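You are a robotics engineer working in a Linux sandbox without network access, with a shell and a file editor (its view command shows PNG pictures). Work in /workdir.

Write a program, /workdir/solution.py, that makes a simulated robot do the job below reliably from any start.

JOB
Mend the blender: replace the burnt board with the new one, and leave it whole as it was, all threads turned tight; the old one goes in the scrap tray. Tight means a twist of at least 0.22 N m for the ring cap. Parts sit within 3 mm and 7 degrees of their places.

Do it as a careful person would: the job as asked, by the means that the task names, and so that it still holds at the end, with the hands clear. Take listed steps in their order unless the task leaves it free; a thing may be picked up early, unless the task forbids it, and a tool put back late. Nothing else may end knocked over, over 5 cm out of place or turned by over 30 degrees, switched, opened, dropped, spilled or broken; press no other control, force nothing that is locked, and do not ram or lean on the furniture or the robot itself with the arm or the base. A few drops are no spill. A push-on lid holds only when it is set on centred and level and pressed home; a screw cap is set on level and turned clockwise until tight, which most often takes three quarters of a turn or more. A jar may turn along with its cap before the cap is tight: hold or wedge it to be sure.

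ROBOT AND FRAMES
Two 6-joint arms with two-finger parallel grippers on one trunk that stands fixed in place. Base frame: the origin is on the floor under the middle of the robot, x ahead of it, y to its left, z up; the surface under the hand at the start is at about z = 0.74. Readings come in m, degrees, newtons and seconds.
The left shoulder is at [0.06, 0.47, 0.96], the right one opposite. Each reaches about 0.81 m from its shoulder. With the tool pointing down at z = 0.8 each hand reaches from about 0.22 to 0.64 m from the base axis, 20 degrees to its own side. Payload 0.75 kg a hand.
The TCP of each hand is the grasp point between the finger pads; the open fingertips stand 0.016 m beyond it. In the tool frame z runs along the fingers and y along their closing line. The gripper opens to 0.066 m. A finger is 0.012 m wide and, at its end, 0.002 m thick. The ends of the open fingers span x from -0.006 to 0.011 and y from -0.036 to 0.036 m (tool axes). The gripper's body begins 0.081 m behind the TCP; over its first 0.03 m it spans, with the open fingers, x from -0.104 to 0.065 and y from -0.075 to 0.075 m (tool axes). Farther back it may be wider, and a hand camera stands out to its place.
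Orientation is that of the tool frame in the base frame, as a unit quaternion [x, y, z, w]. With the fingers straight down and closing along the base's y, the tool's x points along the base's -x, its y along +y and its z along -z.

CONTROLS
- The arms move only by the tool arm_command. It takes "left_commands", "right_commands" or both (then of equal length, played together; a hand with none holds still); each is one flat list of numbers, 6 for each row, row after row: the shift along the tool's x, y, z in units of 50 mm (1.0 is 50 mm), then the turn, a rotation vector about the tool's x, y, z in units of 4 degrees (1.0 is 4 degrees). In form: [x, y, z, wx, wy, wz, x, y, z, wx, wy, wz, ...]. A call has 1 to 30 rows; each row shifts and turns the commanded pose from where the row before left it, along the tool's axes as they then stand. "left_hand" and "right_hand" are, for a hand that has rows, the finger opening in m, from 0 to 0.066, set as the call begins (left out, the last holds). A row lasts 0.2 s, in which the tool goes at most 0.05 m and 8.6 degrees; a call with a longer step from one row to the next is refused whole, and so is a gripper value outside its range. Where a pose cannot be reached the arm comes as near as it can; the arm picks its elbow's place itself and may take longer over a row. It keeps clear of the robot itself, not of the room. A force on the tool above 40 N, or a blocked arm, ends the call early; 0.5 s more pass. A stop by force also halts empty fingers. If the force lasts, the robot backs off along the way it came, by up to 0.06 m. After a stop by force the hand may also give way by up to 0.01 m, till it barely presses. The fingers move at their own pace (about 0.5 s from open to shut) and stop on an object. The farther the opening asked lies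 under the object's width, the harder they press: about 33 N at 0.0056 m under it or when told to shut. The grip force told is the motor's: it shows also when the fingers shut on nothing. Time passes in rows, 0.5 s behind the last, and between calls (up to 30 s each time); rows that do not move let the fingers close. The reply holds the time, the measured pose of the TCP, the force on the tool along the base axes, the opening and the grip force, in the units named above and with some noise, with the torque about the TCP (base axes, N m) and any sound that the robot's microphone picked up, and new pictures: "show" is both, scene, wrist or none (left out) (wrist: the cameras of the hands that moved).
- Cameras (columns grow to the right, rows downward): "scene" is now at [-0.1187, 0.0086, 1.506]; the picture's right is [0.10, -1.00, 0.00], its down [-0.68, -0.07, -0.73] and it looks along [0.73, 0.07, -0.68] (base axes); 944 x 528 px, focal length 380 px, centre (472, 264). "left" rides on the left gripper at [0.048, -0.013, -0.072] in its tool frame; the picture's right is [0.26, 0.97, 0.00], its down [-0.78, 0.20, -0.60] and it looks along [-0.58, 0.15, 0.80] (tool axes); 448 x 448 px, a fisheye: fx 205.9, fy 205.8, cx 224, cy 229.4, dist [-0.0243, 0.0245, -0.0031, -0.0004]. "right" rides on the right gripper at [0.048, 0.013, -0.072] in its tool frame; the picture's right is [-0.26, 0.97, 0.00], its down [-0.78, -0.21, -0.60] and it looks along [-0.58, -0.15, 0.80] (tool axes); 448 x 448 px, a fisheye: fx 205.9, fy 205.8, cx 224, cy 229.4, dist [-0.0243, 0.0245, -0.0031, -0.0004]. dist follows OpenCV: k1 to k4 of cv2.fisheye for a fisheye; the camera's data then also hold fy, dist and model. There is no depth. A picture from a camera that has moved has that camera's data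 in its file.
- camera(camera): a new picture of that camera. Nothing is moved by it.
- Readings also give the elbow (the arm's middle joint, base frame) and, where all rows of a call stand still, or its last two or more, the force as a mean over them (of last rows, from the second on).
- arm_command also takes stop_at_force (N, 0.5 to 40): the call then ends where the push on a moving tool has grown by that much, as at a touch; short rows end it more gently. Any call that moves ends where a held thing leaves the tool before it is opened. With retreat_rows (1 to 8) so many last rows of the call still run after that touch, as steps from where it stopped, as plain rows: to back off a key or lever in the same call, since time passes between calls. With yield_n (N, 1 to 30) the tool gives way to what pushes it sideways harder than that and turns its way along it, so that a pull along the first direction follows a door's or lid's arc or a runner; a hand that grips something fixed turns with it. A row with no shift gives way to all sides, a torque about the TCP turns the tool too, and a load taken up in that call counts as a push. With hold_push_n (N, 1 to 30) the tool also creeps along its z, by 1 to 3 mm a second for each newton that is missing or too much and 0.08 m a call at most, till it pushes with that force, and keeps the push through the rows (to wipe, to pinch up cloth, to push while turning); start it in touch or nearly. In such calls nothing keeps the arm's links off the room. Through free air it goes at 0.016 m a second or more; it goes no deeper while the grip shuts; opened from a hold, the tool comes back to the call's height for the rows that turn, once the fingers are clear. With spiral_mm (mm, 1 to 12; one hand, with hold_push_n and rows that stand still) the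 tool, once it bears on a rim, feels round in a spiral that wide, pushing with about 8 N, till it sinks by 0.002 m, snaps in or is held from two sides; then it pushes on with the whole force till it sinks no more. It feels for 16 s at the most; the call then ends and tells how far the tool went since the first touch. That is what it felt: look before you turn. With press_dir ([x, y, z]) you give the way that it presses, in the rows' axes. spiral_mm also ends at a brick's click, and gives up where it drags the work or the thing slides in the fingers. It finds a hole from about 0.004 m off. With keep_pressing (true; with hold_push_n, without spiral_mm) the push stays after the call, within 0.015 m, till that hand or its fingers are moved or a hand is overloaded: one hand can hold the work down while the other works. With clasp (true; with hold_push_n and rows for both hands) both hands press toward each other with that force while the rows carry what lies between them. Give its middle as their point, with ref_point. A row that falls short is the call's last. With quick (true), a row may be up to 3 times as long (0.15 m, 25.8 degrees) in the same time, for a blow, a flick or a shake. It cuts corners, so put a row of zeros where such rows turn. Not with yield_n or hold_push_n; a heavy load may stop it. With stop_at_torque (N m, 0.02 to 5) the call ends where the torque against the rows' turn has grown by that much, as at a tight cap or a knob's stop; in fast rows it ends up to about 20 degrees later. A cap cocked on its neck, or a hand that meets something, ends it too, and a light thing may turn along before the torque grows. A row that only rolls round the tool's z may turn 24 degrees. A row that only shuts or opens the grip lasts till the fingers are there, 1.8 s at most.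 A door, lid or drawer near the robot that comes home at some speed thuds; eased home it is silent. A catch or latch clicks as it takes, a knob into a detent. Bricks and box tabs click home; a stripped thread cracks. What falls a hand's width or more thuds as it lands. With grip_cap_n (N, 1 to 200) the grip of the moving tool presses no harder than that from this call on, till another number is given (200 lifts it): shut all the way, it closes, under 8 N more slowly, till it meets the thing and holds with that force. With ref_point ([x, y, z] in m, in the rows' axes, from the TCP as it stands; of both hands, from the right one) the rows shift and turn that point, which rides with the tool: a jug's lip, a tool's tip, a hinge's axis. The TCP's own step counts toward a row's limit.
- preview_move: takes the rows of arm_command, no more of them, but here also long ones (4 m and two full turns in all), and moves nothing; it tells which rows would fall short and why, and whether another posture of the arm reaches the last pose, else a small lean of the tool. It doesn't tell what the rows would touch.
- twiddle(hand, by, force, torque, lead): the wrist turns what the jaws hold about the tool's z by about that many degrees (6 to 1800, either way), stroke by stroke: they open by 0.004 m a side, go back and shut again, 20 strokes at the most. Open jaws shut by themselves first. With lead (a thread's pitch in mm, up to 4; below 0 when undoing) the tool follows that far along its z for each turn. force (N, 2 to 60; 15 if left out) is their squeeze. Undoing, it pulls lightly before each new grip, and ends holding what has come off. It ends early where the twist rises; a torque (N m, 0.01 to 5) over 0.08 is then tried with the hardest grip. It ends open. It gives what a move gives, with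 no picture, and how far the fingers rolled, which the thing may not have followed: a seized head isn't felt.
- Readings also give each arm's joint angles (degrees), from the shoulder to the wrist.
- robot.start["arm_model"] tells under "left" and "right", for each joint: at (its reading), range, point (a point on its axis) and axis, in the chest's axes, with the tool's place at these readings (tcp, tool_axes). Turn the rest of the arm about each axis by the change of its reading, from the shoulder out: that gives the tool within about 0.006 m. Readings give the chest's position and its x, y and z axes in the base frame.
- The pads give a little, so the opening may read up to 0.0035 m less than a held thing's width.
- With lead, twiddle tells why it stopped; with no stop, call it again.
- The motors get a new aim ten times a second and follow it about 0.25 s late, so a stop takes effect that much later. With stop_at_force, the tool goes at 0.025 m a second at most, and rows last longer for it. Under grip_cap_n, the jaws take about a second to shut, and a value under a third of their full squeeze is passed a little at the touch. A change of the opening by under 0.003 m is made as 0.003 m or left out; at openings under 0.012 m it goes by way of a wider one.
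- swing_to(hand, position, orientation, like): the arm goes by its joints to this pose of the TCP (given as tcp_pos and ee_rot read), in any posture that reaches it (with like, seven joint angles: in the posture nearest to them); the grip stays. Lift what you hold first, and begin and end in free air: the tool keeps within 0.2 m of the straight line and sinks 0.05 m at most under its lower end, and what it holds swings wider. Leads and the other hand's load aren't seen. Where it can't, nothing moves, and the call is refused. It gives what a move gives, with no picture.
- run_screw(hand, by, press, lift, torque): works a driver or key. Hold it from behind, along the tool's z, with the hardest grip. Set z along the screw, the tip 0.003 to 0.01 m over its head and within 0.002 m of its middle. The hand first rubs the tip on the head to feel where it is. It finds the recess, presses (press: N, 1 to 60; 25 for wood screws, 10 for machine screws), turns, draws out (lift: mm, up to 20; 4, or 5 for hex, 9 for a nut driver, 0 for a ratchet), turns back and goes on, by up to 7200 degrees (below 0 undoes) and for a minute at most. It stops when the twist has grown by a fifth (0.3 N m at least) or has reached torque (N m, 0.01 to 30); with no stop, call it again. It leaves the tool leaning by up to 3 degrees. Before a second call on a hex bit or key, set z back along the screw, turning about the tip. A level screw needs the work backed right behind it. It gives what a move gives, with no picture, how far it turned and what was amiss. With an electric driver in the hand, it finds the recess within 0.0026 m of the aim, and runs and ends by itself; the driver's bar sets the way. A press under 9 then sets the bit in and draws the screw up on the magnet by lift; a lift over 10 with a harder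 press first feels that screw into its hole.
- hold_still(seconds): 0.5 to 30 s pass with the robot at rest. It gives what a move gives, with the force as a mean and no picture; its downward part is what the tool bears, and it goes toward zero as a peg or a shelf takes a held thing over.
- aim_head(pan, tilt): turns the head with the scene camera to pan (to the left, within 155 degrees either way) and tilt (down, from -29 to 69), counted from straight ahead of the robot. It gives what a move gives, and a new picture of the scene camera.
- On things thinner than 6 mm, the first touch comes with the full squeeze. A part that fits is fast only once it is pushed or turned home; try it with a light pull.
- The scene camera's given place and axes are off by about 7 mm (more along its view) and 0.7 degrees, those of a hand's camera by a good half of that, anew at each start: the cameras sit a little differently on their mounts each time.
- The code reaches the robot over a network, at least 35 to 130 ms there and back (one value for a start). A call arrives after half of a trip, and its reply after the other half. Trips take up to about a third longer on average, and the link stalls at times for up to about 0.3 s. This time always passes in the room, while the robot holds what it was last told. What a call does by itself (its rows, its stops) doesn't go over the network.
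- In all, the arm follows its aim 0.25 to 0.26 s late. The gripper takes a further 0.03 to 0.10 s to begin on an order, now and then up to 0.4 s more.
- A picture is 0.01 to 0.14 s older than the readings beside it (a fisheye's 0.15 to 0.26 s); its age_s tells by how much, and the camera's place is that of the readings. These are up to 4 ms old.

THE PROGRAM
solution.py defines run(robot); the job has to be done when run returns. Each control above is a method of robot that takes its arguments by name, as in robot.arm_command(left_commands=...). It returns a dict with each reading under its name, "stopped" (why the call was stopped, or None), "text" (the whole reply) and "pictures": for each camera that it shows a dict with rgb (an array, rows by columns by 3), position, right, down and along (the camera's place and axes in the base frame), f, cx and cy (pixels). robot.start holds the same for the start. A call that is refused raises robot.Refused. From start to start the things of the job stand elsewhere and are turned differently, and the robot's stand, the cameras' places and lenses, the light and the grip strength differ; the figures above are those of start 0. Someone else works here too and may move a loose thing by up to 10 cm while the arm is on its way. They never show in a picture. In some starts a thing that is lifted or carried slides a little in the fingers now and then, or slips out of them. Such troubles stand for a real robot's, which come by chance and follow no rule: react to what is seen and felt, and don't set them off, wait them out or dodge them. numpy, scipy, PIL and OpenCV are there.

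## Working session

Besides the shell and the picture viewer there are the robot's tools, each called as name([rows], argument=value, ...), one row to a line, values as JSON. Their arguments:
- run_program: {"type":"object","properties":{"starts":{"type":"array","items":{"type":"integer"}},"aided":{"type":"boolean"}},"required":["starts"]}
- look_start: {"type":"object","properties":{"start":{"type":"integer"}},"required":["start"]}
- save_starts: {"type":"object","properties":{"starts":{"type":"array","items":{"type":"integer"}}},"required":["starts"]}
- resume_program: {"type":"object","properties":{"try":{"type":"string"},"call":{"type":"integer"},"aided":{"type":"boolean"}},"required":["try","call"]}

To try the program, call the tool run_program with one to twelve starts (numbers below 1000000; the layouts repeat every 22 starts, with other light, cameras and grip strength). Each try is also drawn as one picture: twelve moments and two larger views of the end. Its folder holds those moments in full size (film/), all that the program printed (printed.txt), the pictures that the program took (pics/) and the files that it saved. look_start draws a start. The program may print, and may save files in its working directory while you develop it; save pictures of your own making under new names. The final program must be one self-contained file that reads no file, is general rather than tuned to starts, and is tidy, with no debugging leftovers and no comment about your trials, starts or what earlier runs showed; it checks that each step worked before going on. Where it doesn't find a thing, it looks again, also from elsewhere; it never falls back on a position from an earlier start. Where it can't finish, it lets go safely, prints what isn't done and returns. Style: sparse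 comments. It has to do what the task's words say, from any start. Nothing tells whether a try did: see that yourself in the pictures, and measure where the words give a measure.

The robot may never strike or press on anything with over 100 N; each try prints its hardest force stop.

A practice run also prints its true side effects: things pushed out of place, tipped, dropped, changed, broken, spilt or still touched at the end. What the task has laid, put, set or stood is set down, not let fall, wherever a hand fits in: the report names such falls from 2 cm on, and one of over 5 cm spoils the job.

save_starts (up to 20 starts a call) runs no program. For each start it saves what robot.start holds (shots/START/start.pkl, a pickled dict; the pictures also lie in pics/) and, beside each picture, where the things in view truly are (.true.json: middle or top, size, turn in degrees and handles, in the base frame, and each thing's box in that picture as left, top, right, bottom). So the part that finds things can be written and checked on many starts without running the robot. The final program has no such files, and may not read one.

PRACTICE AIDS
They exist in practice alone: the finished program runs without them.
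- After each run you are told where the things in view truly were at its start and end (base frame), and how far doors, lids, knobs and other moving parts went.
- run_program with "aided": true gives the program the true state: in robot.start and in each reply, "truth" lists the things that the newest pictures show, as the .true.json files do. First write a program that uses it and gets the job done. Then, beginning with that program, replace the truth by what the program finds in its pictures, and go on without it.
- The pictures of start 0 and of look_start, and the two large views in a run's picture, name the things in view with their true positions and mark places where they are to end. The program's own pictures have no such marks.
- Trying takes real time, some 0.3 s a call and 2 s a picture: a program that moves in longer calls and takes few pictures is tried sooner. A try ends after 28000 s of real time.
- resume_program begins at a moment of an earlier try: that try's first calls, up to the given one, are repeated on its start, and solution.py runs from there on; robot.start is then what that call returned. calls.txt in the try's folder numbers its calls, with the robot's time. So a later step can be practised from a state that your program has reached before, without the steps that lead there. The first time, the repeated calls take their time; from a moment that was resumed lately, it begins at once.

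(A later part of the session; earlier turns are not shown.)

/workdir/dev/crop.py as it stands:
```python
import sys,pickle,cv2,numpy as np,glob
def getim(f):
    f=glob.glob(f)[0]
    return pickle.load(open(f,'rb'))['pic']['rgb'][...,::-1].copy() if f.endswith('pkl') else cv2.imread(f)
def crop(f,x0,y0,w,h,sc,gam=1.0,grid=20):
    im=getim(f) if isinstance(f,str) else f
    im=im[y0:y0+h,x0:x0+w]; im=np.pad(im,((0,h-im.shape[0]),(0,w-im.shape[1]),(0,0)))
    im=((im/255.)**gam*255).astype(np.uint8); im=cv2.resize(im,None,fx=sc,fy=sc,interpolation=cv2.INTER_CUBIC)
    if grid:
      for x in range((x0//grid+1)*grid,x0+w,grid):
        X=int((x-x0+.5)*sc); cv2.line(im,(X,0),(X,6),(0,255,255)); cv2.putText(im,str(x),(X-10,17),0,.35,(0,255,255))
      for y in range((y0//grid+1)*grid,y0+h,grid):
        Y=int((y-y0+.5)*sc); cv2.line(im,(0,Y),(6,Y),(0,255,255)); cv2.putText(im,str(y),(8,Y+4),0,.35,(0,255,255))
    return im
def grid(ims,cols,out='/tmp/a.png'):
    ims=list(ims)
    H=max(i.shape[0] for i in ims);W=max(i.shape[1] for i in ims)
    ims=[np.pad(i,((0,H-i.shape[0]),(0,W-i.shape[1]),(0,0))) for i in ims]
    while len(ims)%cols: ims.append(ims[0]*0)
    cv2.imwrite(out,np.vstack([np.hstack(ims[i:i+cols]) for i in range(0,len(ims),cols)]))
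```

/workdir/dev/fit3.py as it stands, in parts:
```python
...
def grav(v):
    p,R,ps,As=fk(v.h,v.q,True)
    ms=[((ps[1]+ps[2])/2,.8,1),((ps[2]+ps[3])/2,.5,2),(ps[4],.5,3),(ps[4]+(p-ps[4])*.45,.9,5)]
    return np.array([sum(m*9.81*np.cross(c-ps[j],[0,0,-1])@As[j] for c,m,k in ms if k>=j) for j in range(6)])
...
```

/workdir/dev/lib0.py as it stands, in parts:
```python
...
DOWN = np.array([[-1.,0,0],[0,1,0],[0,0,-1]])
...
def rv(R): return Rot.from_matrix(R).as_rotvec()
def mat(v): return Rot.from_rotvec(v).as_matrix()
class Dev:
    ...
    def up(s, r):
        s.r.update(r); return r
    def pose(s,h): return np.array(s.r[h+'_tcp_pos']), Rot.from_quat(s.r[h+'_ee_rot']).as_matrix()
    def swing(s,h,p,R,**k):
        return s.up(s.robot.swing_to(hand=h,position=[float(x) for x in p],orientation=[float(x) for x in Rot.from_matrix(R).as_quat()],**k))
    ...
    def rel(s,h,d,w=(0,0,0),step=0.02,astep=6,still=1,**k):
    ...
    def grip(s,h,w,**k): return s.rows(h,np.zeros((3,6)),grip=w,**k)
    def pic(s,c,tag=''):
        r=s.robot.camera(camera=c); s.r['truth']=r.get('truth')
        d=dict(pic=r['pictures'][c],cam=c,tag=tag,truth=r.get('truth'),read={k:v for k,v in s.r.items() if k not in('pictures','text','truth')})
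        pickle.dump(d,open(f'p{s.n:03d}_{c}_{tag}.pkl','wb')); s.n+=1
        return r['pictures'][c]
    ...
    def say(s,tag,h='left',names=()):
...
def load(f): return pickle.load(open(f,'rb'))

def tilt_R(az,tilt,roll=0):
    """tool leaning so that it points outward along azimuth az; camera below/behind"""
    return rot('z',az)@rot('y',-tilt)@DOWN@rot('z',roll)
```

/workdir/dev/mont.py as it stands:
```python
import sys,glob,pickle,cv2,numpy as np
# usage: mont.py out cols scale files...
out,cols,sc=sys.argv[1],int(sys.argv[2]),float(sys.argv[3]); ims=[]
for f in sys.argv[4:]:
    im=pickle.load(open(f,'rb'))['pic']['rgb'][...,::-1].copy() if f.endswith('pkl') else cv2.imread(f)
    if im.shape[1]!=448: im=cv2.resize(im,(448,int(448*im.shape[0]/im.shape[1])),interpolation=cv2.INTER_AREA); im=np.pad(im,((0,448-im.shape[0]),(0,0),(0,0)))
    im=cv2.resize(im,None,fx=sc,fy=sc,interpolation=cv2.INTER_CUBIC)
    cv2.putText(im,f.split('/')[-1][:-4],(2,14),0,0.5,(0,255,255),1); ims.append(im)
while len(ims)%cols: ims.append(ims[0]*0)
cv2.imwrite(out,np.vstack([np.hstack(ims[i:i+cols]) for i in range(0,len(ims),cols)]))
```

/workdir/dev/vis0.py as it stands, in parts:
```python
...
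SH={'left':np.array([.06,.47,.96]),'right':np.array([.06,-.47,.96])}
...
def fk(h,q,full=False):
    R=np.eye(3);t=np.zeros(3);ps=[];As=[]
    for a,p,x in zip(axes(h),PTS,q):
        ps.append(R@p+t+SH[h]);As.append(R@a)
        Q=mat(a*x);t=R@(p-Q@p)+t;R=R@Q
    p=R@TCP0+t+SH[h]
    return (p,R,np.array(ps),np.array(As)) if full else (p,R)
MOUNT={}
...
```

```bash
cd /workdir/dev; cat > fit4.py <<'EOF'
from fit_obj import *
from fit3 import grav
sets,S=pickle.load(open('/tmp/A3.pkl','rb'))
def true_tool(v,dm=np.zeros(6)):
    m=v.m[:6]+dm;c,C=MOUNT[v.h];R=v.cam[1]@(mat(m[3:])@C).T;return v.cam[0]-R@(c+m[:3]),R
for s in(17,11):
  print(s,sets[s][0].m)
  for v in sets[s][:23]:
    p,R=true_tool(v);pf,Rf=fk(v.h,v.q);print(v.name[-16:-4],v.p,np.degrees(v.q).round(),((p-v.p)*1000).round(1),np.degrees(rv(R@v.R.T)).round(1),'fk',((pf-v.p)*1000).round(1))
EOF
python3 fit4.py
```

```text
17 [-0.0004 -0.0007 -0.0055 -0.0018  0.0008  0.0012  0.0114]
/p015_left_a [0.2685 0.2365 1.016 ] [ 48.  -7. 107.   0.  82.   0.] [ 2.  -9.6  0.8] [  0.1  -5.1 -10.2] fk [ 0.2  0.4 -0. ]
/p016_left_a [0.3035 0.1952 0.9499] [ 48.  -1. 113.   0.  58.  -0.] [ -2.  -11.8   2.4] [  0.9  -6.2 -10.9] fk [-0.2  0.3  0.1]
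/p017_left_a [0.3033 0.1946 0.8603] [ 48.   8. 121.   0.  41.  -0.] [ -4.1 -13.9   0.4] [  0.2  -6.2 -11.5] fk [-0.1 -0.2  0. ]
/p018_left_a [0.3011 0.1984 0.9331] [ 48.   1. 114.   0.  58.   0.] [ -1.7 -11.8   2. ] [  0.6  -5.9 -11.2] fk [ 0.2 -0.2  0.1]
/p019_left_a [0.3232 0.1733 0.9568] [ 48.  -7. 125.  -0.  29.   0.] [ -7.5 -14.9   7.3] [  2.5  -8.5 -10.3] fk [ 0.1 -0.4  0.3]
/p020_left_a [0.3665 0.3011 0.9161] [ 29.   5. 112.  -0.  63. -31.] [ 0.9 -2.4 -1.6] [  0.6  -5.5 -11.5] fk [-0.3  0.2 -0.3]
/p021_left_a [0.3691 0.243  1.025 ] [36.  5. 90.  0. 85. -4.] [  1.5 -10.3   0.5] [ 1.8 -5.2 -9.8] fk [-0.1 -0.4  0.3]
022_left_top [0.3695 0.122  1.0141] [48. 22. 68. -0. 91. 48.] [ -2.9 -12.5  -0.1] [ 0.3 -5.7 -9.1] fk [-0.  -0.1  0.4]
023_left_top [0.369  0.1213 1.0145] [48. 22. 68.  0. 91.  4.] [ -2.  -11.7  -0.8] [ 0.2 -5.4 -9.9] fk [ 0.1  0.  -0. ]
024_left_top [0.3693 0.1212 1.0146] [ 48.  22.  68.   0.  91. -42.] [ -1.6 -11.3  -0.4] [ 0. -6. -9.] fk [ 0.   0.4 -0.1]
025_left_top [0.3693 0.121  1.0148] [48. 22. 68.  0. 91.  3.] [ -2.  -11.7  -0.9] [ 0.2 -5.4 -9.9] fk [ 0.3  0.2 -0.6]
026_left_top [0.3693 0.1208 1.0147] [48. 22. 68.  0. 91. 48.] [ -3.1 -12.5   0.1] [ 0.3 -5.8 -9. ] fk [ 0.1  0.2 -0. ]
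027_left_top [0.3694 0.1205 1.0144] [48. 23. 68.  0. 91. 93.] [ -2.6 -13.3  -0. ] [ 0.2 -5.6 -9.3] fk [-0.2  0.2 -0.5]
028_left_top [0.3697 0.1203 1.014 ] [ 48.  23.  68.   0.  91. 138.] [ -1.5 -13.9  -0.5] [ 0.3 -5.3 -9.4] fk [-0.1 -0.1 -0.1]
029_left_top [0.3702 0.1203 1.0136] [48. 23. 68.  0. 91. 49.] [ -3.2 -12.4   0.2] [ 0.4 -5.8 -9. ] fk [-0.   0.3 -0.3]
030_left_top [0.3718 0.119  1.0001] [52. 19. 76. -9. 80. 53.] [ -4.6 -14.9   3.6] [ 1.5 -5.7 -9.8] fk [-0.3 -0.1 -0.1]
031_left_top [0.3675 0.1209 1.0147] [49. 22. 68. -0. 90. 49.] [ -3.1 -12.7   0.2] [ 0.3 -5.8 -9.1] fk [ 0.3 -0.2 -0.1]
032_left_top [0.3706 0.1184 1.0001] [ 45.  18.  78.   9.  78. -46.] [-1.4 -9.6 -0.5] [ 0.2 -7.3 -8.4] fk [ 0.4  0.4 -0. ]
033_left_top [0.3694 0.1222 1.0141] [ 48.  22.  68.   0.  90. -42.] [ -1.5 -11.1   0.1] [ 0.1 -6.  -8.9] fk [ 0.1 -0.1 -0.3]
034_left_top [0.3715 0.1199 1.0007] [49. 14. 84. -1. 70.  4.] [ -3.2 -12.7   2.2] [  1.4  -6.6 -10.3] fk [ 0.1  0.3 -0. ]
035_left_top [0.3678 0.121  1.0145] [49. 22. 68.  0. 90.  3.] [ -2.  -11.5  -0.6] [ 0.2 -5.5 -9.9] fk [-0.2  0.   0.1]
/p036_left_d [0.3974 0.1203 1.0139] [46. 27. 60.  0. 94. 45.] [ -2.6 -11.7  -0.6] [ 0.4 -5.9 -9. ] fk [ 0.2  0.2 -0. ]
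/p037_left_d [0.3723 0.1195 0.9994] [48. 25. 67.  0. 91. 48.] [ -2.8 -12.7  -0.3] [ 0.1 -5.5 -9.2] fk [-0.1  0.   0.1]
11 [-0.0015  0.0003  0.0021  0.0007  0.0014 -0.0033 -0.1425]
/p015_left_a [0.3465 0.2613 1.0159] [36.  0. 98.  0. 83.  0.] [ 3.   4.6 -0.9] [ 4.  -1.9 -0.8] fk [0.3 0.3 0.3]
/p016_left_a [0.3884 0.2297 0.9478] [ 36.   7. 104.   0.  60.   0.] [ 1.9  1.8 -2.4] [ 3.8 -1.7 -1.4] fk [-0.3  0.2 -0.5]
/p017_left_a [0.3888 0.2292 0.8593] [ 36.  15. 112.   0.  44.   0.] [-1.3  2.4 -1.9] [ 2.7 -2.  -2.6] fk [-0.2  0.3 -0.1]
/p018_left_a [0.3866 0.2312 0.9324] [ 36.   8. 105.   0.  60.   0.] [-1.7  5.2 -0.3] [ 2.9 -2.5 -1.7] fk [-0.2 -0.1 -0.1]
/p019_left_a [0.4126 0.2117 0.9549] [ 36.   1. 116.   0.  30.  -0.] [-4.4  0.3 -2.3] [ 2.6 -1.9 -2.1] fk [-0.3  0.  -0.8]
/p020_left_a [0.4667 0.35   0.915 ] [ 16.  18.  94.   0.  69. -44.] [ 1.   8.4 -2.9] [ 2.2 -0.7 -1.9] fk [ 0.   0.3 -0.1]
/p021_left_a [0.4694 0.2918 1.0245] [ 24.  18.  72.   0.  90. -16.] [5.5 1.2 1. ] [ 4.5  0.  -0.4] fk [ 0.  -0.2  0.1]
022_left_top [0.4703 0.1719 1.013 ] [36. 33. 51.  0. 97. 36.] [0.7 0.7 1.2] [ 4.  -2.   0.7] fk [-0.3 -0.2 -0.2]
023_left_top [0.4699 0.1713 1.0137] [36. 33. 50.  0. 98. -9.] [1.3 1.6 0.8] [ 4.1 -1.8  0.3] fk [ 0.3  0.3 -0.3]
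024_left_top [0.4697 0.1708 1.0117] [ 36.  33.  51.   0.  98. -54.] [2.5 2.  1. ] [ 3.9 -1.4  0.1] fk [-0.2  0.1  0.2]
025_left_top [0.47   0.1706 1.0107] [36. 33. 51.  0. 97. -9.] [1.5 1.5 0.7] [ 4.1 -1.7  0.2] fk [ 0.1  0.3 -0.2]
026_left_top [0.4703 0.1704 1.0106] [36. 33. 51.  0. 97. 36.] [0.6 0.6 1.2] [ 4.1 -2.   0.6] fk [ 0.1  0.3 -0.1]
027_left_top [0.4704 0.1703 1.0108] [36. 33. 51.  0. 97. 81.] [1.5 0.  0.2] [ 4.1 -1.7  0.3] fk [-0.3 -0.5  0.2]
028_left_top [0.4702 0.1703 1.01  ] [ 36.  33.  51.   0.  97. 126.] [ 2.4 -0.6  0.2] [ 4.1 -1.4  0.2] fk [-0.5 -0.6 -0.4]
029_left_top [0.4702 0.17   1.0105] [36. 33. 51.  0. 97. 36.] [0.6 0.6 1.1] [ 4.  -1.9  0.6] fk [-0.2 -0.5 -0.4]
030_left_top [0.4717 0.1695 0.9965] [39. 26. 65. -8. 82. 40.] [1.8 0.4 1.5] [ 3.9 -1.8 -0.8] fk [-0.2 -0.2  0.1]
031_left_top [0.4688 0.1697 1.0133] [36. 33. 51. -0. 98. 36.] [0.6 0.6 1.4] [ 4.1 -1.9  0.7] fk [0.2 0.3 0.5]
032_left_top [0.4708 0.1689 0.9973] [ 32.  28.  62.  10.  86. -58.] [ 1.3  2.8 -2.6] [ 4.1 -1.4  0.3] fk [0.1 0.4 0.4]
033_left_top [0.4699 0.171  1.0138] [ 36.  32.  51.   0.  97. -54.] [1.9 2.2 0.9] [ 3.9 -2.   0.8] fk [ 0.1  0.3 -0.1]
034_left_top [0.4706 0.1687 0.9972] [ 35.  22.  72.   2.  74. -10.] [ 1.   1.6 -1.1] [ 3.8 -1.5 -0.5] fk [-0.1 -0.3  0. ]
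035_left_top [0.47   0.171  1.0132] [36. 32. 51.  0. 97. -9.] [1.3 1.4 0.6] [ 4.  -1.8  0.2] fk [-0.  -0.4 -0. ]
/p036_left_d [0.4988 0.169  1.0131] [ 34.  41.  36.   0. 104.  34.] [ 0.6 -0.5  1. ] [ 4.  -1.1  0.3] fk [-0.1  0.2  0.2]
/p037_left_d [0.4718 0.1701 0.9953] [36. 35. 51.  0. 97. 36.] [0.5 0.8 1. ] [ 4.  -2.1  0.5] fk [-0.3 -0.1 -0.3]
```

```bash
cd /workdir/dev; cat > fit5.py <<'EOF'
from fit_obj import *
from fit3 import grav
sets,S=pickle.load(open('/tmp/A3.pkl','rb'))
def true_tool(v,dm=np.zeros(6)):
    m=v.m[:6]+dm;c,C=MOUNT[v.h];R=v.cam[1]@(mat(m[3:])@C).T;return v.cam[0]-R@(c+m[:3]),R
def basis(v,kinds):
    p,R,ps,As=fk(v.h,v.q,True);J=np.array([np.r_[np.cross(a,p-o),a] for o,a in zip(ps,As)]).T
    cols=[];sg=[]
    def add(M,s): cols.append(M);sg.extend([s]*M.shape[1])
    add(J,.06)
    if 'base' in kinds: add(np.eye(6)[:,:3],.01)
    if 'brot' in kinds: add(np.array([np.r_[np.cross(a,p-ps[0]),a] for a in np.eye(3)[:2]]).T,.02)
    if 'grav' in kinds: add(J*grav(v),.01)
    if 'sin' in kinds: add(J*np.sin(v.q),.02);add(J*np.cos(v.q),.02)
    if 'sin2' in kinds: add(J*np.sin(2*v.q),.01);add(J*np.cos(2*v.q),.01)
    if 'wrot' in kinds: add(np.eye(6)[:,3:],.05)
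    if 'trot' in kinds: add(np.vstack([np.zeros((3,3)),R]),.05)
    if 'link' in kinds: add(np.array([np.r_[(b-a)/np.linalg.norm(b-a),0,0,0] for a,b in((ps[1],ps[2]),(ps[2],ps[4]))]).T,.003)
    add(np.vstack([R,np.zeros((3,3))]),.003)
    return np.hstack(cols),np.array(sg)
W=np.r_[[1/.0005]*3,[1/.004]*3]
for kinds in([],['base'],['base','brot'],['grav'],['base','grav'],['sin'],['sin2'],['wrot'],['trot'],['base','wrot','trot'],['base','sin'],['base','sin','grav'],['base','sin','sin2','grav']):
  print(kinds)
  for s,A in sets.items():
    A=A[:31]
    Bs=[basis(v,kinds)[0] for v in A];sg=basis(A[0],kinds)[1]
    x=np.zeros(len(sg))
    def res(x):
        o=[]
        for v,b in zip(A,Bs):
            p,R=true_tool(v);p0,R0=fk(v.h,v.q);p1,R1=fk(v.h,v.q+x[:6]);d=b[:,6:]@x[6:]
            o.append(np.r_[p-(v.p+p1-p0+d[:3]),rv(R@(mat(d[3:])@R1@R0.T@v.R).T)])
        return np.array(o)
    r=least_squares(lambda x:np.r_[(res(x)*W).ravel(),x/sg],x,x_scale=sg,loss='soft_l1');e=res(r.x)
    print('   ',s,round(r.cost,1),(np.sqrt((e[:7,:3]**2).mean())*1000).round(2),(np.sqrt((e[7:,:3]**2).mean())*1000).round(2),np.degrees(np.sqrt((e[:,3:]**2).mean())).round(2),np.degrees(r.x[:6]).round(1),(r.x[6:9]*1000).round(1),(r.x[-3:]*1000).round(1))
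EOF
python3 fit5.py
```

```text
[]
    6 66.3 1.17 0.29 0.23 [-0.2 -0.3  0.   0.5 -0.  -0.6] [1.4 0.  0.8] [1.4 0.  0.8]
    17 132.0 2.21 0.56 0.28 [ 3.  -1.   1.1 -4.5 -3.8 -6. ] [ 1.4 -0.1  3.4] [ 1.4 -0.1  3.4]
    11 151.8 2.5 0.48 0.38 [ 1.5  1.  -0.4 -4.3  0.3  1.4] [ 1.2 -0.  -6.5] [ 1.2 -0.  -6.5]
['base']
    6 61.6 1.09 0.29 0.23 [-0.  -0.5 -0.2  0.5  0.4 -0.5] [ 1.7  0.6 -4.8] [ 1.4 -0.  -1.4]
    17 76.3 1.24 0.36 0.27 [ 1.6  0.3 -0.5 -4.4 -3.7 -7.4] [-12.5  -2.4  -0.2] [1.4 0.2 0.5]
    11 121.0 2.06 0.33 0.38 [ 1.9 -0.4  0.9 -4.3  0.5  1.8] [ 6.8 -0.6 -0.9] [ 1.4  0.1 -2.4]
['base', 'brot']
    6 56.7 1.05 0.29 0.21 [ 0.1  0.9 -0.2  0.2  0.4 -0.4] [ 1.4  0.5 -5.2] [ 1.4  0.  -1.9]
    17 75.3 1.26 0.35 0.26 [ 1.6  1.5 -0.5 -4.4 -3.7 -7.4] [-12.5  -2.5  -0. ] [1.4 0.2 0.3]
    11 119.5 2.07 0.33 0.37 [ 1.7  0.2  0.8 -4.1  0.5  1.6] [ 6.4 -1.  -1.4] [ 1.3  0.1 -2.7]
['grav']
    6 61.5 1.12 0.27 0.23 [-0.2  0.1 -0.4  0.5 -0.  -0.6] [-0.  -0.8  1.5] [1.4 0.1 0.6]
    17 119.8 1.89 0.53 0.3 [ 3.1 -2.2  1.9 -4.5 -3.7 -6. ] [-0.   2.3 -3.3] [ 1.4 -0.1  3.7]
    11 129.0 1.84 0.38 0.38 [ 1.5  2.5 -0.5 -4.3 -0.   1.4] [ 0.  -2.7  1.3] [ 1.2  0.  -8.8]
['base', 'grav']
    6 58.4 1.0 0.27 0.22 [-0.1  0.8 -0.8  0.5  0.  -0.5] [-0.6  2.  -0.9] [ 1.3 -0.1 -1.4]
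    17 73.9 1.11 0.36 0.27 [ 1.6  1.1 -0.4 -4.4 -3.7 -7.5] [-13.9  -1.3   0.3] [ 1.4  0.2 -0.2]
    11 118.0 1.99 0.31 0.37 [ 1.8 -0.1  1.4 -4.3  0.5  1.8] [ 6.4 -0.7 -3.5] [ 1.3  0.1 -4.7]
['sin']
    6 55.1 0.88 0.26 0.24 [-1.1 -0.8 -0.4  0.5  0.3 -0.8] [22.3  4.3  5. ] [1.3 0.  1.7]
    17 103.8 1.96 0.45 0.27 [12.1  2.2 -2.4 -4.8 -4.1 -6.5] [-113.8   12.1   27.7] [ 1.4 -0.1  2.4]
    11 104.1 1.62 0.31 0.35 [ 1.3  2.  -0.5 -4.1  0.5  1.2] [ 5.9 -1.8 10.8] [ 1.3 -0.  -7.4]
['sin2']
    6 52.0 0.87 0.26 0.22 [-0.9 -0.5 -0.1  0.6  0.2 -0.6] [11.2  2.7 -1.5] [1.3 0.  1.5]
    17 109.4 1.84 0.48 0.29 [ 3.7 -1.7  1.2 -5.3 -4.  -5.9] [-11.3  11.2  -0.5] [ 1.3 -0.1  4.5]
    11 103.2 1.62 0.3 0.35 [ 0.9  1.4 -0.3 -4.3 -0.3  1.4] [ 9.8 -1.9 -8.1] [ 1.3  0.  -7.5]
['wrot']
    6 63.2 1.09 0.29 0.22 [-0.  -0.3  0.1  0.  -0.1 -1.2] [-5.9  6.9 12.6] [1.4 0.  0.8]
    17 119.4 2.05 0.53 0.26 [ 3.   0.2 -0.1 -4.4 -2.2 -7.2] [-22.7 -19.5  16.7] [ 1.3 -0.2 -0.3]
    11 128.9 2.08 0.37 0.41 [ 1.5 -0.5  0.9 -4.3 -1.2  0.7] [18.3 24.7 13.8] [ 1.4  0.1 -0.5]
['trot']
    6 66.2 1.17 0.29 0.23 [-0.2 -0.3  0.   0.5 -0.  -0.1] [0.4 0.3 9.1] [1.4 0.  0.8]
    17 128.0 2.14 0.56 0.28 [ 3.1 -0.7  0.8 -4.6 -3.3 -0.6] [-3.1 -2.1 93.2] [ 1.3 -0.1  2.7]
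    11 130.6 2.12 0.38 0.34 [  1.5  -0.2   0.6  -4.3  -0.9 -17.8] [  -2.1   -1.1 -336.2] [ 1.3  0.1 -1.8]
['base', 'wrot', 'trot']
    6 57.2 0.98 0.29 0.23 [ 0.2 -0.6 -0.1 -0.   0.2 -0.9] [ 1.2  0.9 -6.1] [ 1.3  0.  -1.8]
    17 74.1 1.24 0.36 0.26 [ 1.6  0.4 -0.5 -4.3 -3.5 -3.3] [-12.3  -2.9   0. ] [1.4 0.2 0.5]
    11 112.9 1.96 0.34 0.36 [ 1.9 -0.6  1.1 -4.2 -0.3 -2.9] [ 5.7  1.  -1.5] [ 1.4  0.1 -1.9]
['base', 'sin']
    6 51.3 0.74 0.27 0.23 [-0.5  0.2 -1.7  0.5  0.6 -0.7] [-1.1  1.7 -3.9] [ 1.2 -0.  -1.4]
    17 71.8 1.08 0.35 0.26 [ 1.4  1.3 -0.9 -2.8 -4.6 -7.6] [-15.3  -0.4   1.2] [ 1.4  0.2 -0.4]
    11 101.6 1.63 0.28 0.35 [ 1.7  1.5  0.2 -4.   0.3  1.5] [2.9 1.  1.9] [ 1.3 -0.1 -5.1]
['base', 'sin', 'grav']
    6 50.2 0.69 0.27 0.23 [-0.4  0.8 -3.1  0.5  0.3 -0.8] [-2.1  2.1 -1.7] [ 1.2 -0.  -0.8]
    17 71.1 1.05 0.36 0.26 [ 1.5  1.8 -0.6 -3.  -4.7 -7.5] [-14.9  -0.6   1.2] [ 1.4  0.2 -0.6]
    11 100.4 1.58 0.27 0.35 [ 1.9  2.9 -0.3 -3.9  0.1  1.5] [2.6 1.1 4.6] [ 1.3 -0.  -4.4]
['base', 'sin', 'sin2', 'grav']
    6 43.4 0.67 0.27 0.2 [-0.7  0.9 -2.7  0.7  0.4 -0. ] [-2.2  2.  -1.8] [ 1.2 -0.  -0.8]
    17 62.5 1.03 0.35 0.22 [ 1.7  1.8 -0.4 -3.  -4.4 -7. ] [-15.   -0.7   1.4] [ 1.4  0.2 -0.9]
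    11 97.2 1.54 0.27 0.34 [ 1.7  3.2 -0.  -4.   0.4  1.9] [2.1 1.4 4.6] [ 1.3 -0.  -5. ]
```

```bash
cd /workdir
cat >> dev/lib0.py <<'EOF'

def settle(D,h,p,R,it=3):
    for i in range(it):
        q,Q=D.pose(h); e=np.array(p)-q; w=rv(R@Q.T)
        if i and np.linalg.norm(e)<.0006 and np.linalg.norm(w)<.006: break
        n=int(max(1,np.ceil(np.linalg.norm(e)/.02),np.ceil(np.degrees(np.linalg.norm(w))/6)))
        rows=[]
        for j in range(n):
            Ri=mat(w*j/n)@Q; rows.append(np.r_[Ri.T@e/n/0.05, np.degrees(Ri.T@w/n)/4])
        u=np.array([1.,1.,1.])/1.7*.004/.05; last=np.zeros(3)
        for j in range(8):
            cur=u*(-.75)**j*(j<7); rows.append(np.r_[cur-last,0,0,0]); last=cur
        rows.append(np.zeros(6))
        D.rows(h,rows)
        print('   settle',((D.pose(h)[0]-p)*1000).round(1),np.degrees(rv(D.pose(h)[1]@R.T)).round(1),D.r[h+'_wrist_force'])
EOF
cat > solution.py <<'EOF'
import sys; sys.path.insert(0,'/workdir/dev')
from lib0 import *
def run(robot):
    D=Dev(robot); N=('top knob','ring cap','handle shell','blender body')
    B=np.array([.42,.12,0])
    D.swing('right',[0.3,-0.4,1.1],DOWN)
    robot.aim_head(pan=8,tilt=48)
    L=np.array([0.06,-0.47,0]); u=(B-L)/np.linalg.norm(B-L); az=np.degrees(np.arctan2(u[1],u[0]))
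    D.swing('right',B-0.075*u+[0,0,0.96],tilt_R(az,55))
    R=tilt_R(-44,0)
    D.swing('left',B+[0,0,1.03],R)
    settle(D,'left',B+[0,0,1.0],R)
    D.pic('left','above'); D.pic('right','above')
    settle(D,'left',B+[0,0,.9725],R)
    D.pic('left','at'); D.say('at',names=N)
    D.grip('left',0.0,grip_cap_n=25); D.say('grip'); D.pic('left','grip'); D.pic('right','grip');D.say('grip',names=N)
    for i in range(8):
        D.rel('left',[0,0,.003],still=2); D.pic('right','pull') if i in(3,7) else 0; D.say('pull',names=N[:1])
    D.pic('left','pulled'); D.say('end',names=N)
EOF
```

```text
(no output)
```

run_program(starts=[6], aided=true)

```text
start 6: the program ran to its end; ended at 35 s after 27 calls; force stops 0; side effects: rw knob is still touched; picture: runs/008_start6/film.png
truly, at the start (base frame, m): new board middle [0.481, 0.225, 0.744], turned 4.0 degrees; handle shell middle [0.42, 0.12, 0.903], turned -90.0 degrees; ring cap middle [0.42, 0.12, 0.947], turned -90.0 degrees; top knob middle [0.42, 0.12, 0.96], turned -90.0 degrees; scrap tray top [0.46, -0.18, 0.744], turned -90.0 degrees; blender body middle [0.42, 0.12, 0.854], turned -90.0 degrees; scrap tray middle [0.46, -0.18, 0.757], turned -90.0 degrees; board block middle [0.48, 0.32, 0.748], turned -90.0 degrees
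truly, at the end (base frame, m): new board middle [0.481, 0.225, 0.744], turned 4.0 degrees; handle shell middle [0.42, 0.12, 0.921], turned -90.0 degrees; ring cap middle [0.42, 0.12, 0.964], turned -90.0 degrees; top knob middle [0.42, 0.12, 0.977], turned -90.0 degrees; scrap tray top [0.46, -0.18, 0.744], turned -90.0 degrees; blender body middle [0.42, 0.12, 0.872], turned -90.0 degrees; scrap tray middle [0.46, -0.18, 0.757], turned -90.0 degrees; board block middle [0.48, 0.32, 0.748], turned -90.0 degrees; leaflet middle [0.72, -0.077, 0.873], turned -86.0 degrees
42, 0.12, 0.947] -90.0 0 [0.941, 0.953]
      handle shell [0.42, 0.12, 0.903] -90.0 0 [0.866, 0.941]
      blender body [0.42, 0.12, 0.854] -90.0 0 [0.746, 0.963]
grip t 25.0 p [0.42   0.1197 0.9752] rv [  0.   -0.4 -44.2] F [-1.2, 1.5, 2.7] T [0.23, 0.05, -0.03] g 0.0369 22.8 stop None
grip t 25.0 p [0.42   0.1197 0.9752] rv [  0.   -0.4 -44.2] F [-1.2, 1.5, 2.7] T [0.23, 0.05, -0.03] g 0.0369 22.8 stop None
      top knob [0.42, 0.119, 0.96] -90.0 0 [0.954, 0.967]
      ring cap [0.42, 0.119, 0.947] -90.0 0 [0.941, 0.953]
      handle shell [0.42, 0.119, 0.904] -90.0 0 [0.866, 0.941]
      blender body [0.42, 0.12, 0.855] -90.0 0 [0.746, 0.963]
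pull t 26.4 p [0.4198 0.12   0.9752] rv [  0.   -0.2 -44.2] F [-6.8, 5.6, -3.6] T [-0.1, -0.21, 0.01] g 0.0369 22.4 stop None
      top knob [0.42, 0.12, 0.96] -90.0 0 [0.954, 0.967]
pull t 27.6 p [0.4193 0.1205 0.9755] rv [  0.1   0.4 -44.2] F [-11.7, 9.8, -9.1] T [-0.1, -0.2, 0.04] g 0.0369 23.1 stop None
      top knob [0.42, 0.12, 0.96] -90.0 0 [0.954, 0.967]
pull t 28.8 p [0.4191 0.1205 0.977 ] rv [  0.1   0.4 -44.2] F [-9.6, 9.7, -9.1] T [-0.1, -0.24, 0.02] g 0.0369 22.7 stop None
      top knob [0.419, 0.121, 0.962] -90.0 0 [0.955, 0.968]
pull t 29.9 p [0.4191 0.1206 0.9794] rv [  0.2   0.5 -44.2] F [-9.9, 9.1, -9.3] T [-0.12, -0.23, 0.03] g 0.0369 22.8 stop None
      top knob [0.419, 0.121, 0.964] -90.0 0 [0.958, 0.971]
pull t 31.2 p [0.4188 0.121  0.982 ] rv [  0.2   0.6 -44.2] F [-8.6, 9.0, -9.9] T [-0.08, -0.21, 0.04] g 0.0369 22.7 stop None
      top knob [0.419, 0.121, 0.967] -90.0 0 [0.96, 0.974]
pull t 32.4 p [0.4192 0.1208 0.9855] rv [  0.2   0.6 -44.2] F [-9.3, 9.3, -9.1] T [-0.08, -0.19, 0.05] g 0.0369 22.8 stop None
      top knob [0.42, 0.121, 0.97] -90.0 0 [0.964, 0.977]
pull t 33.6 p [0.4196 0.1208 0.9883] rv [  0.2   0.5 -44.2] F [-9.4, 9.4, -8.6] T [-0.09, -0.18, 0.03] g 0.0369 23.6 stop None
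      top knob [0.42, 0.121, 0.973] -90.0 0 [0.967, 0.98]
pull t 34.8 p [0.4196 0.1206 0.9922] rv [  0.2   0.5 -44.2] F [-9.6, 9.3, -9.3] T [-0.11, -0.17, 0.02] g 0.0369 23.1 stop None
      top knob [0.42, 0.12, 0.977] -90.0 0 [0.971, 0.984]
end t 34.8 p [0.4196 0.1206 0.9922] rv [  0.2   0.5 -44.2] F [-9.6, 9.3, -9.3] T [-0.11, -0.17, 0.02] g 0.0369 23.1 stop None
      top knob [0.42, 0.12, 0.977] -90.0 0 [0.971, 0.984]
      ring cap [0.42, 0.12, 0.964] -90.0 0 [0.958, 0.97]
      handle shell [0.42, 0.12, 0.921] -90.0 0 [0.883, 0.958]
      blender body [0.42, 0.12, 0.872] -90.0 0 [0.763, 0.98]
```

```bash
cd /workdir; cat runs/008_start6/calls.txt | tr '\n' ';'; head -12 runs/008_start6/printed.txt | cut -c1-200
cat > solution.py <<'EOF'
import sys; sys.path.insert(0,'/workdir/dev')
from lib0 import *
def run(robot):
    D=Dev(robot); N=('top knob','ring cap','handle shell','blender body')
    D.say('start')
    for i in range(8):
        D.rows('left',[[0,0,0,0,0,-10/4]]*2+[[0]*6]); D.pic('left','tw') if i in(3,7) else 0; D.say('turn',names=N[:2]+N[3:])
    D.pic('right','tw')
EOF
```

```text
1 1.7 s swing_to;2 2.9 s aim_head;3 5.4 s swing_to;4 6.8 s swing_to;5 9.6 s arm_command;6 12.2 s arm_command;7 14.8 s arm_command;8 14.9 s camera;9 15.0 s camera;10 17.8 s arm_command;11 20.3 s arm_command;12 22.9 s arm_command;13 23.0 s camera;14 25.0 s arm_command;15 25.1 s camera;16 25.2 s camera;17 26.4 s arm_command;18 27.6 s arm_command;19 28.8 s arm_command;20 29.9 s arm_command;21 30.0 s camera;22 31.2 s arm_command;23 32.4 s arm_command;24 33.6 s arm_command;25 34.8 s arm_command;26 35.0 s camera;27 35.1 s camera;   settle [ 3.4  0.3 -7.2] [ 0.5  0.4 -0.4] [0.0, 0.1, -0.4]
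   settle [ 0.6 -0.2 -8.7] [0.6 0.9 0.1] [11.7, -11.4, 3.4]
   settle [-1.4 -0.4  1.5] [-0.3 -0.2  0.1] [3.8, -2.4, -1.6]
   settle [-0.7 -0.4  6.1] [-0.3 -0.5  0.1] [4.0, -3.0, 2.2]
   settle [0.7 1.2 5.4] [-0.4 -0.4  0.1] [-0.6, 0.0, 0.5]
   settle [-0.3 -0.3  2.7] [-0.4 -0.3 -0.2] [-3.5, 3.6, 0.1]
at t 22.9 p [0.4197 0.1197 0.9752] rv [ -0.2  -0.5 -44.2] F [-3.5, 3.6, 0.1] T [-0.06, -0.01, -0.02] g 0.066 0.0 stop None
      top knob [0.42, 0.12, 0.96] -90.0 0 [0.954, 0.967]
      ring cap [0.42, 0.12, 0.947] -90.0 0 [0.941, 0.953]
      handle shell [0.42, 0.12, 0.903] -90.0 0 [0.866, 0.941]
      blender body [0.42, 0.12, 0.854] -90.0 0 [0.746, 0.963]
grip t 25.0 p [0.42   0.1197 0.9752] rv [  0.   -0.4 -44.2] F [-1.2, 1.5, 2.7] T [0.23, 0.05, -0.03] g 0.0369 22.8 stop None
```

resume_program(try="008_start6", call=16, aided=true)

```text
start 6: the program ran to its end; ended at 36 s after 11 calls; force stops 0; side effects: rw knob is still touched; picture: runs/009_start6/film.png
truly, at the start (base frame, m): new board middle [0.481, 0.225, 0.744], turned 4.0 degrees; handle shell middle [0.42, 0.12, 0.903], turned -90.0 degrees; ring cap middle [0.42, 0.12, 0.947], turned -90.0 degrees; top knob middle [0.42, 0.12, 0.96], turned -90.0 degrees; scrap tray top [0.46, -0.18, 0.744], turned -90.0 degrees; blender body middle [0.42, 0.12, 0.854], turned -90.0 degrees; scrap tray middle [0.46, -0.18, 0.757], turned -90.0 degrees; board block middle [0.48, 0.32, 0.748], turned -90.0 degrees
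truly, at the end (base frame, m): new board middle [0.481, 0.225, 0.744], turned 4.0 degrees; handle shell middle [0.416, 0.128, 0.904], turned -90.0 degrees; ring cap middle [0.414, 0.131, 0.948], turned -90.0 degrees; top knob middle [0.414, 0.132, 0.961], turned -49.0 degrees; scrap tray top [0.46, -0.18, 0.744], turned -90.0 degrees; blender body middle [0.417, 0.126, 0.855], turned -90.0 degrees; scrap tray middle [0.46, -0.18, 0.757], turned -90.0 degrees; board block middle [0.48, 0.32, 0.748], turned -90.0 degrees; leaflet middle [0.72, -0.077, 0.873], turned -86.0 degrees
rv [-0.2 -0.3 -4.4] F [-6.5, 5.6, 0.1] T [-0.24, -0.11, -0.08] g 0.0366 23.1 stop None
      top knob [0.42, 0.12, 0.96] -69.0 0 [0.954, 0.967]
      ring cap [0.42, 0.12, 0.947] -87.0 0 [0.941, 0.953]
      blender body [0.42, 0.12, 0.855] -87.0 0 [0.746, 0.963]
turn t 28.8 p [0.419  0.1184 0.9748] rv [-0.5  0.  15.3] F [-5.9, 4.3, 0.9] T [-0.2, -0.1, -0.1] g 0.0369 22.5 stop None
      top knob [0.421, 0.119, 0.96] -59.0 0 [0.954, 0.967]
      ring cap [0.421, 0.119, 0.947] -87.0 0 [0.941, 0.953]
      blender body [0.42, 0.119, 0.855] -87.0 0 [0.746, 0.963]
turn t 30.1 p [0.4171 0.1168 0.9751] rv [-0.3  0.1 34.9] F [-3.8, 1.4, 0.7] T [-0.09, 0.1, -0.09] g 0.036 20.2 stop None
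      top knob [0.422, 0.12, 0.96] -51.0 1 [0.953, 0.967]
      ring cap [0.422, 0.12, 0.947] -87.0 1 [0.941, 0.953]
      blender body [0.421, 0.12, 0.855] -87.0 1 [0.746, 0.963]
turn t 31.9 p [0.4182 0.1164 0.9753] rv [-0.6  0.  55.5] F [3.2, -5.4, 7.8] T [0.13, 0.25, 0.02] g 0.0321 21.2 stop None
      top knob [0.425, 0.126, 0.961] -48.0 2 [0.953, 0.968]
      ring cap [0.424, 0.125, 0.947] -88.0 2 [0.94, 0.955]
      blender body [0.422, 0.123, 0.855] -88.0 2 [0.745, 0.965]
turn t 33.4 p [0.4167 0.1142 0.9754] rv [-0.7  0.5 75. ] F [-0.7, 0.8, 0.5] T [0.06, 0.1, 0.01] g 0.0195 22.2 stop stopped in row 3 (left hand): the held thing left the tool; the commanded pose is now the measured one
     | stopped in row 3 (left hand): the held thing left the tool; the commanded pose is now the measured one
      top knob [0.422, 0.132, 0.961] -48.0 3 [0.953, 0.969]
      ring cap [0.422, 0.131, 0.948] -90.0 3 [0.94, 0.955]
      blender body [0.421, 0.126, 0.855] -90.0 3 [0.745, 0.966]
turn t 35.0 p [0.4169 0.1098 0.9767] rv [-1.8  0.9 94.1] F [0.9, -0.3, -0.4] T [0.12, 0.19, 0.03] g 0.0 22.7 stop stopped in row 3 (left hand): the held thing left the tool; the commanded pose is now the measured one
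     | stopped in row 3 (left hand): the held thing left the tool; the commanded pose is now the measured one
      top knob [0.415, 0.132, 0.961] -49.0 4 [0.953, 0.969]
      ring cap [0.415, 0.131, 0.948] -90.0 4 [0.94, 0.956]
      blender body [0.417, 0.126, 0.855] -90.0 4 [0.745, 0.966]
turn t 36.2 p [0.4171 0.1093 0.977 ] rv [ -1.8   1.4 113.7] F [1.4, -2.7, -1.3] T [0.11, 0.18, -0.06] g 0.0 22.5 stop None
      top knob [0.414, 0.132, 0.961] -49.0 4 [0.953, 0.969]
      ring cap [0.414, 0.131, 0.948] -90.0 4 [0.939, 0.956]
      blender body [0.417, 0.126, 0.855] -90.0 4 [0.745, 0.966]
```

```bash
cd /workdir/runs; head -8 009_start6/printed.txt | cut -c1-200; python3 ../dev/mont.py /tmp/a.png 3 1.3 008_start6/p002* 008_start6/p003* 008_start6/p004* 008_start6/p006* 009_start6/p000* 009_start6/p002*
```

```text
start t 25.2 p [0.42   0.1196 0.9752] rv [  0.   -0.4 -44.2] F [-1.4, 1.3, 3.3] T [0.16, 0.04, 0.0] g 0.0369 23.0 stop None
     | taken
turn t 26.4 p [0.4204 0.1192 0.9751] rv [ -0.1  -0.5 -24.5] F [-6.8, 6.7, 0.0] T [-0.29, -0.13, -0.07] g 0.0366 22.9 stop None
      top knob [0.42, 0.12, 0.96] -79.0 0 [0.954, 0.967]
      ring cap [0.42, 0.12, 0.947] -87.0 0 [0.941, 0.953]
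      blender body [0.42, 0.12, 0.855] -87.0 0 [0.746, 0.963]
turn t 27.6 p [0.4205 0.1193 0.9751] rv [-0.2 -0.3 -4.4] F [-6.5, 5.6, 0.1] T [-0.24, -0.11, -0.08] g 0.0366 23.1 stop None
      top knob [0.42, 0.12, 0.96] -69.0 0 [0.954, 0.967]
```

View /tmp/a.png

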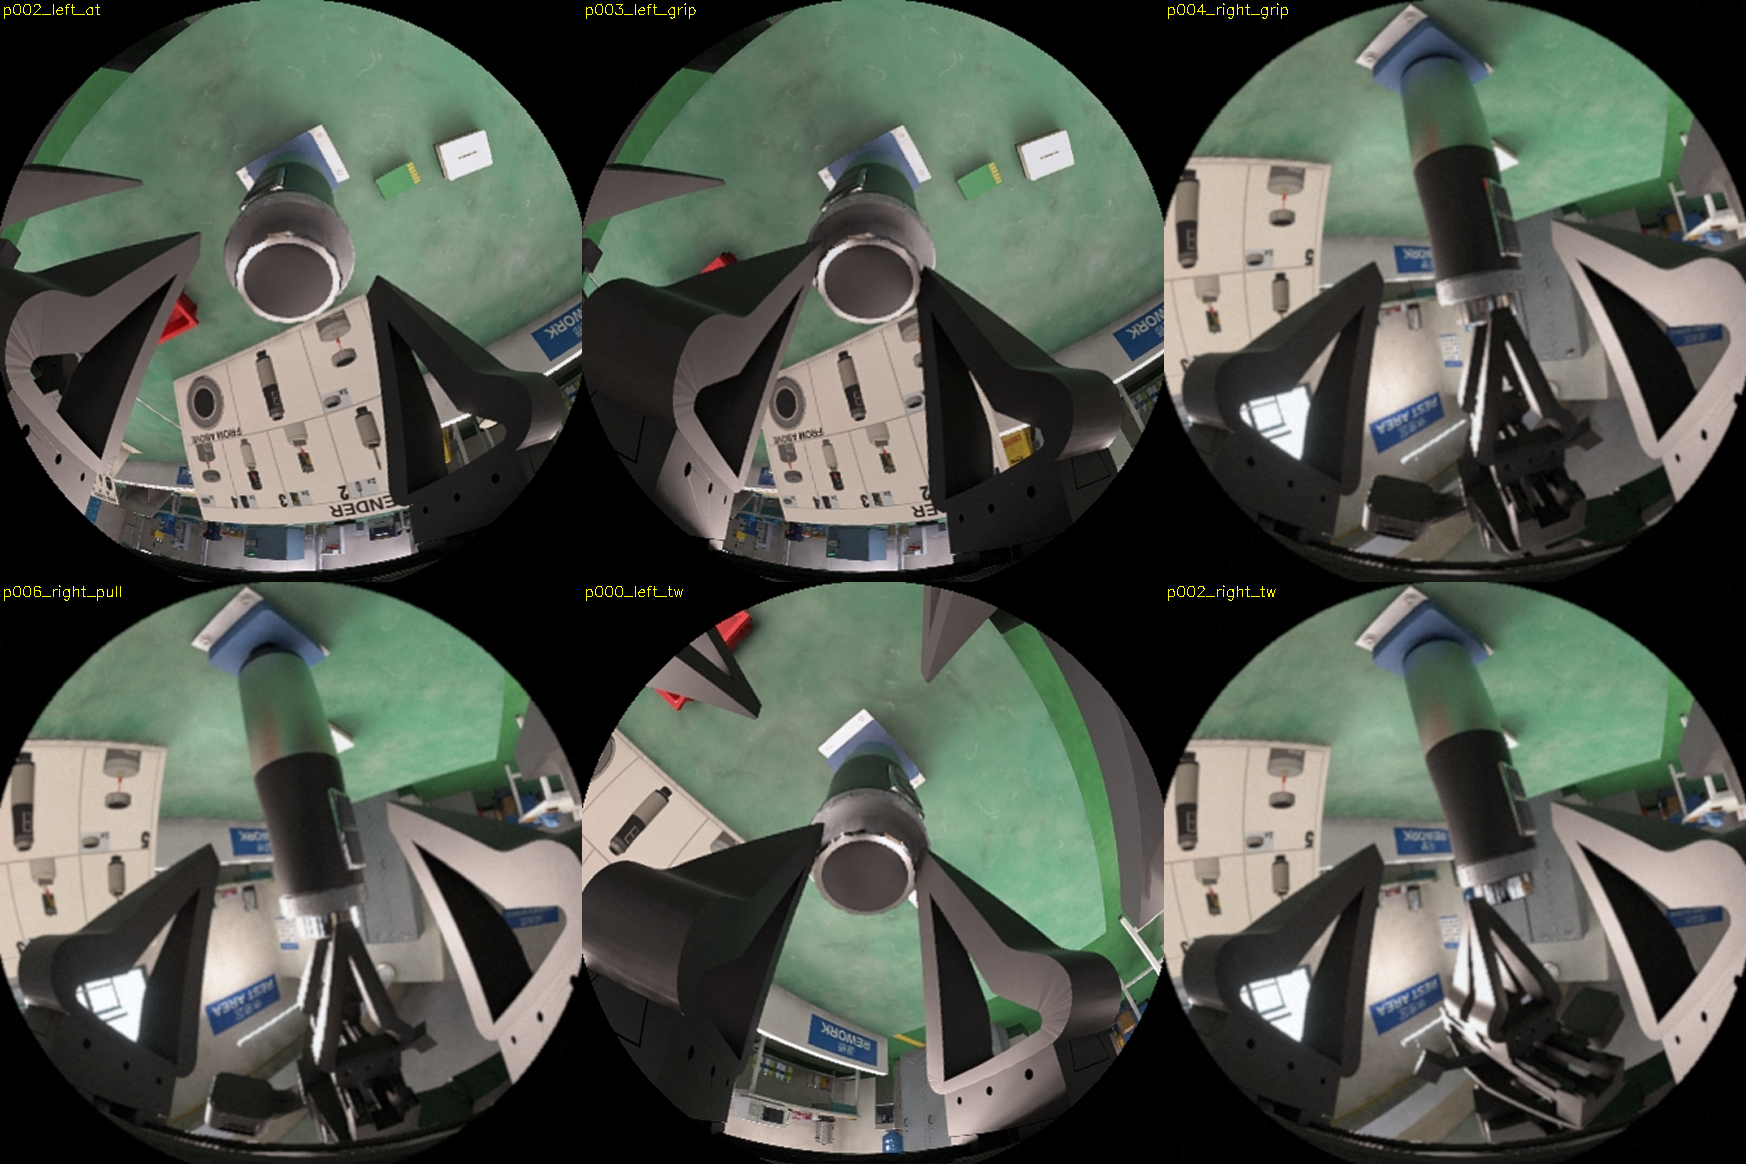

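```bash
cd /workdir
cat > dev/kin0.py <<'EOF'
from vis0 import *
LIM=np.radians([[-175,175],[-104,70],[2,178],[-175,175],[-105,126],[-175,175]])
def ik(h,p,R,ref):
    s=-1. if h=='left' else 1.
    w=p-R[:,2]*.1997-SH[h];a=np.arctan2(w[1],w[0]);r=np.hypot(w[0],w[1]);L1=np.hypot(.0596,.3);b=np.arctan2(.0596,.3)
    c=(r*r+w[2]**2-L1*L1-.09)/(2*L1*.3);e=np.arccos(np.clip(c,-1,1))
    q2=np.arctan2(r,w[2])-np.arctan2(.3*np.sin(e),L1+.3*np.cos(e))-b;q3=e+b
    M=(mat([0,0,a])@mat([0,q2+q3,0])).T@R;q5=np.arccos(np.clip(M[2,2],-1,1));q4=np.arctan2(M[1,2],M[0,2]);q6=np.arctan2(M[2,1],-M[2,0])
    o=[np.array([s*a,q2,q3,s*x,y,s*z]) for x,y,z in((q4,q5,q6),(q4+np.pi,-q5,q6+np.pi))]
    o=[ref+(q-ref+np.pi)%(2*np.pi)-np.pi for q in o];return min(o,key=lambda q:abs(q-ref).sum())
def jread(D,h):
    p,R=D.pose(h);return ik(h,p,R,np.radians(np.delete(D.r[h+'_joint angles'],2)))
def row(a,b): return np.r_[a[1].T@(b[0]-a[0])/.05,np.degrees(rv(a[1].T@b[1]))/4]
EOF
cat > solution.py <<'EOF'
import sys; sys.path.insert(0,'/workdir/dev')
from kin0 import *
def run(robot):
    D=Dev(robot);log=[]
    for PL,PR in((([.42,.3,1.0],tilt_R(-25,0)),([.4,0.,.9],tilt_R(54,70))),(([.35,.3,.82],tilt_R(-30,0)),([.4,-.3,.9],tilt_R(27,0)))):
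        cmd={'left':(np.array(PL[0]),PL[1]),'right':(np.array(PR[0]),PR[1])};q0={}
        for h in cmd: D.swing(h,*cmd[h]); q0[h]=ik(h,*cmd[h],np.radians(np.delete(D.r[h+'_joint angles'],2)))
        seq=np.r_[np.arange(0,3,.3),np.arange(3,-3,-.3),np.arange(-3,2,.3),[2]*4,[0]*4]
        for d in seq:
            k={}
            for h in cmd:
                n=fk(h,q0[h]+np.radians(d)*np.array([1,-1,1,1,1,1]));k[h+'_commands']=list(map(float,row(cmd[h],n)))+[0.]*6;cmd[h]=n
            D.up(robot.arm_command(**k))
            log.append([np.r_[d,np.degrees(jread(D,h)-q0[h]),D.r[h+'_wrist_force'],D.r[h+'_wrist_torque'],np.degrees(q0[h])] for h in cmd])
    np.save('log.npy',np.array(log))
EOF
```

```text
(no output)
```

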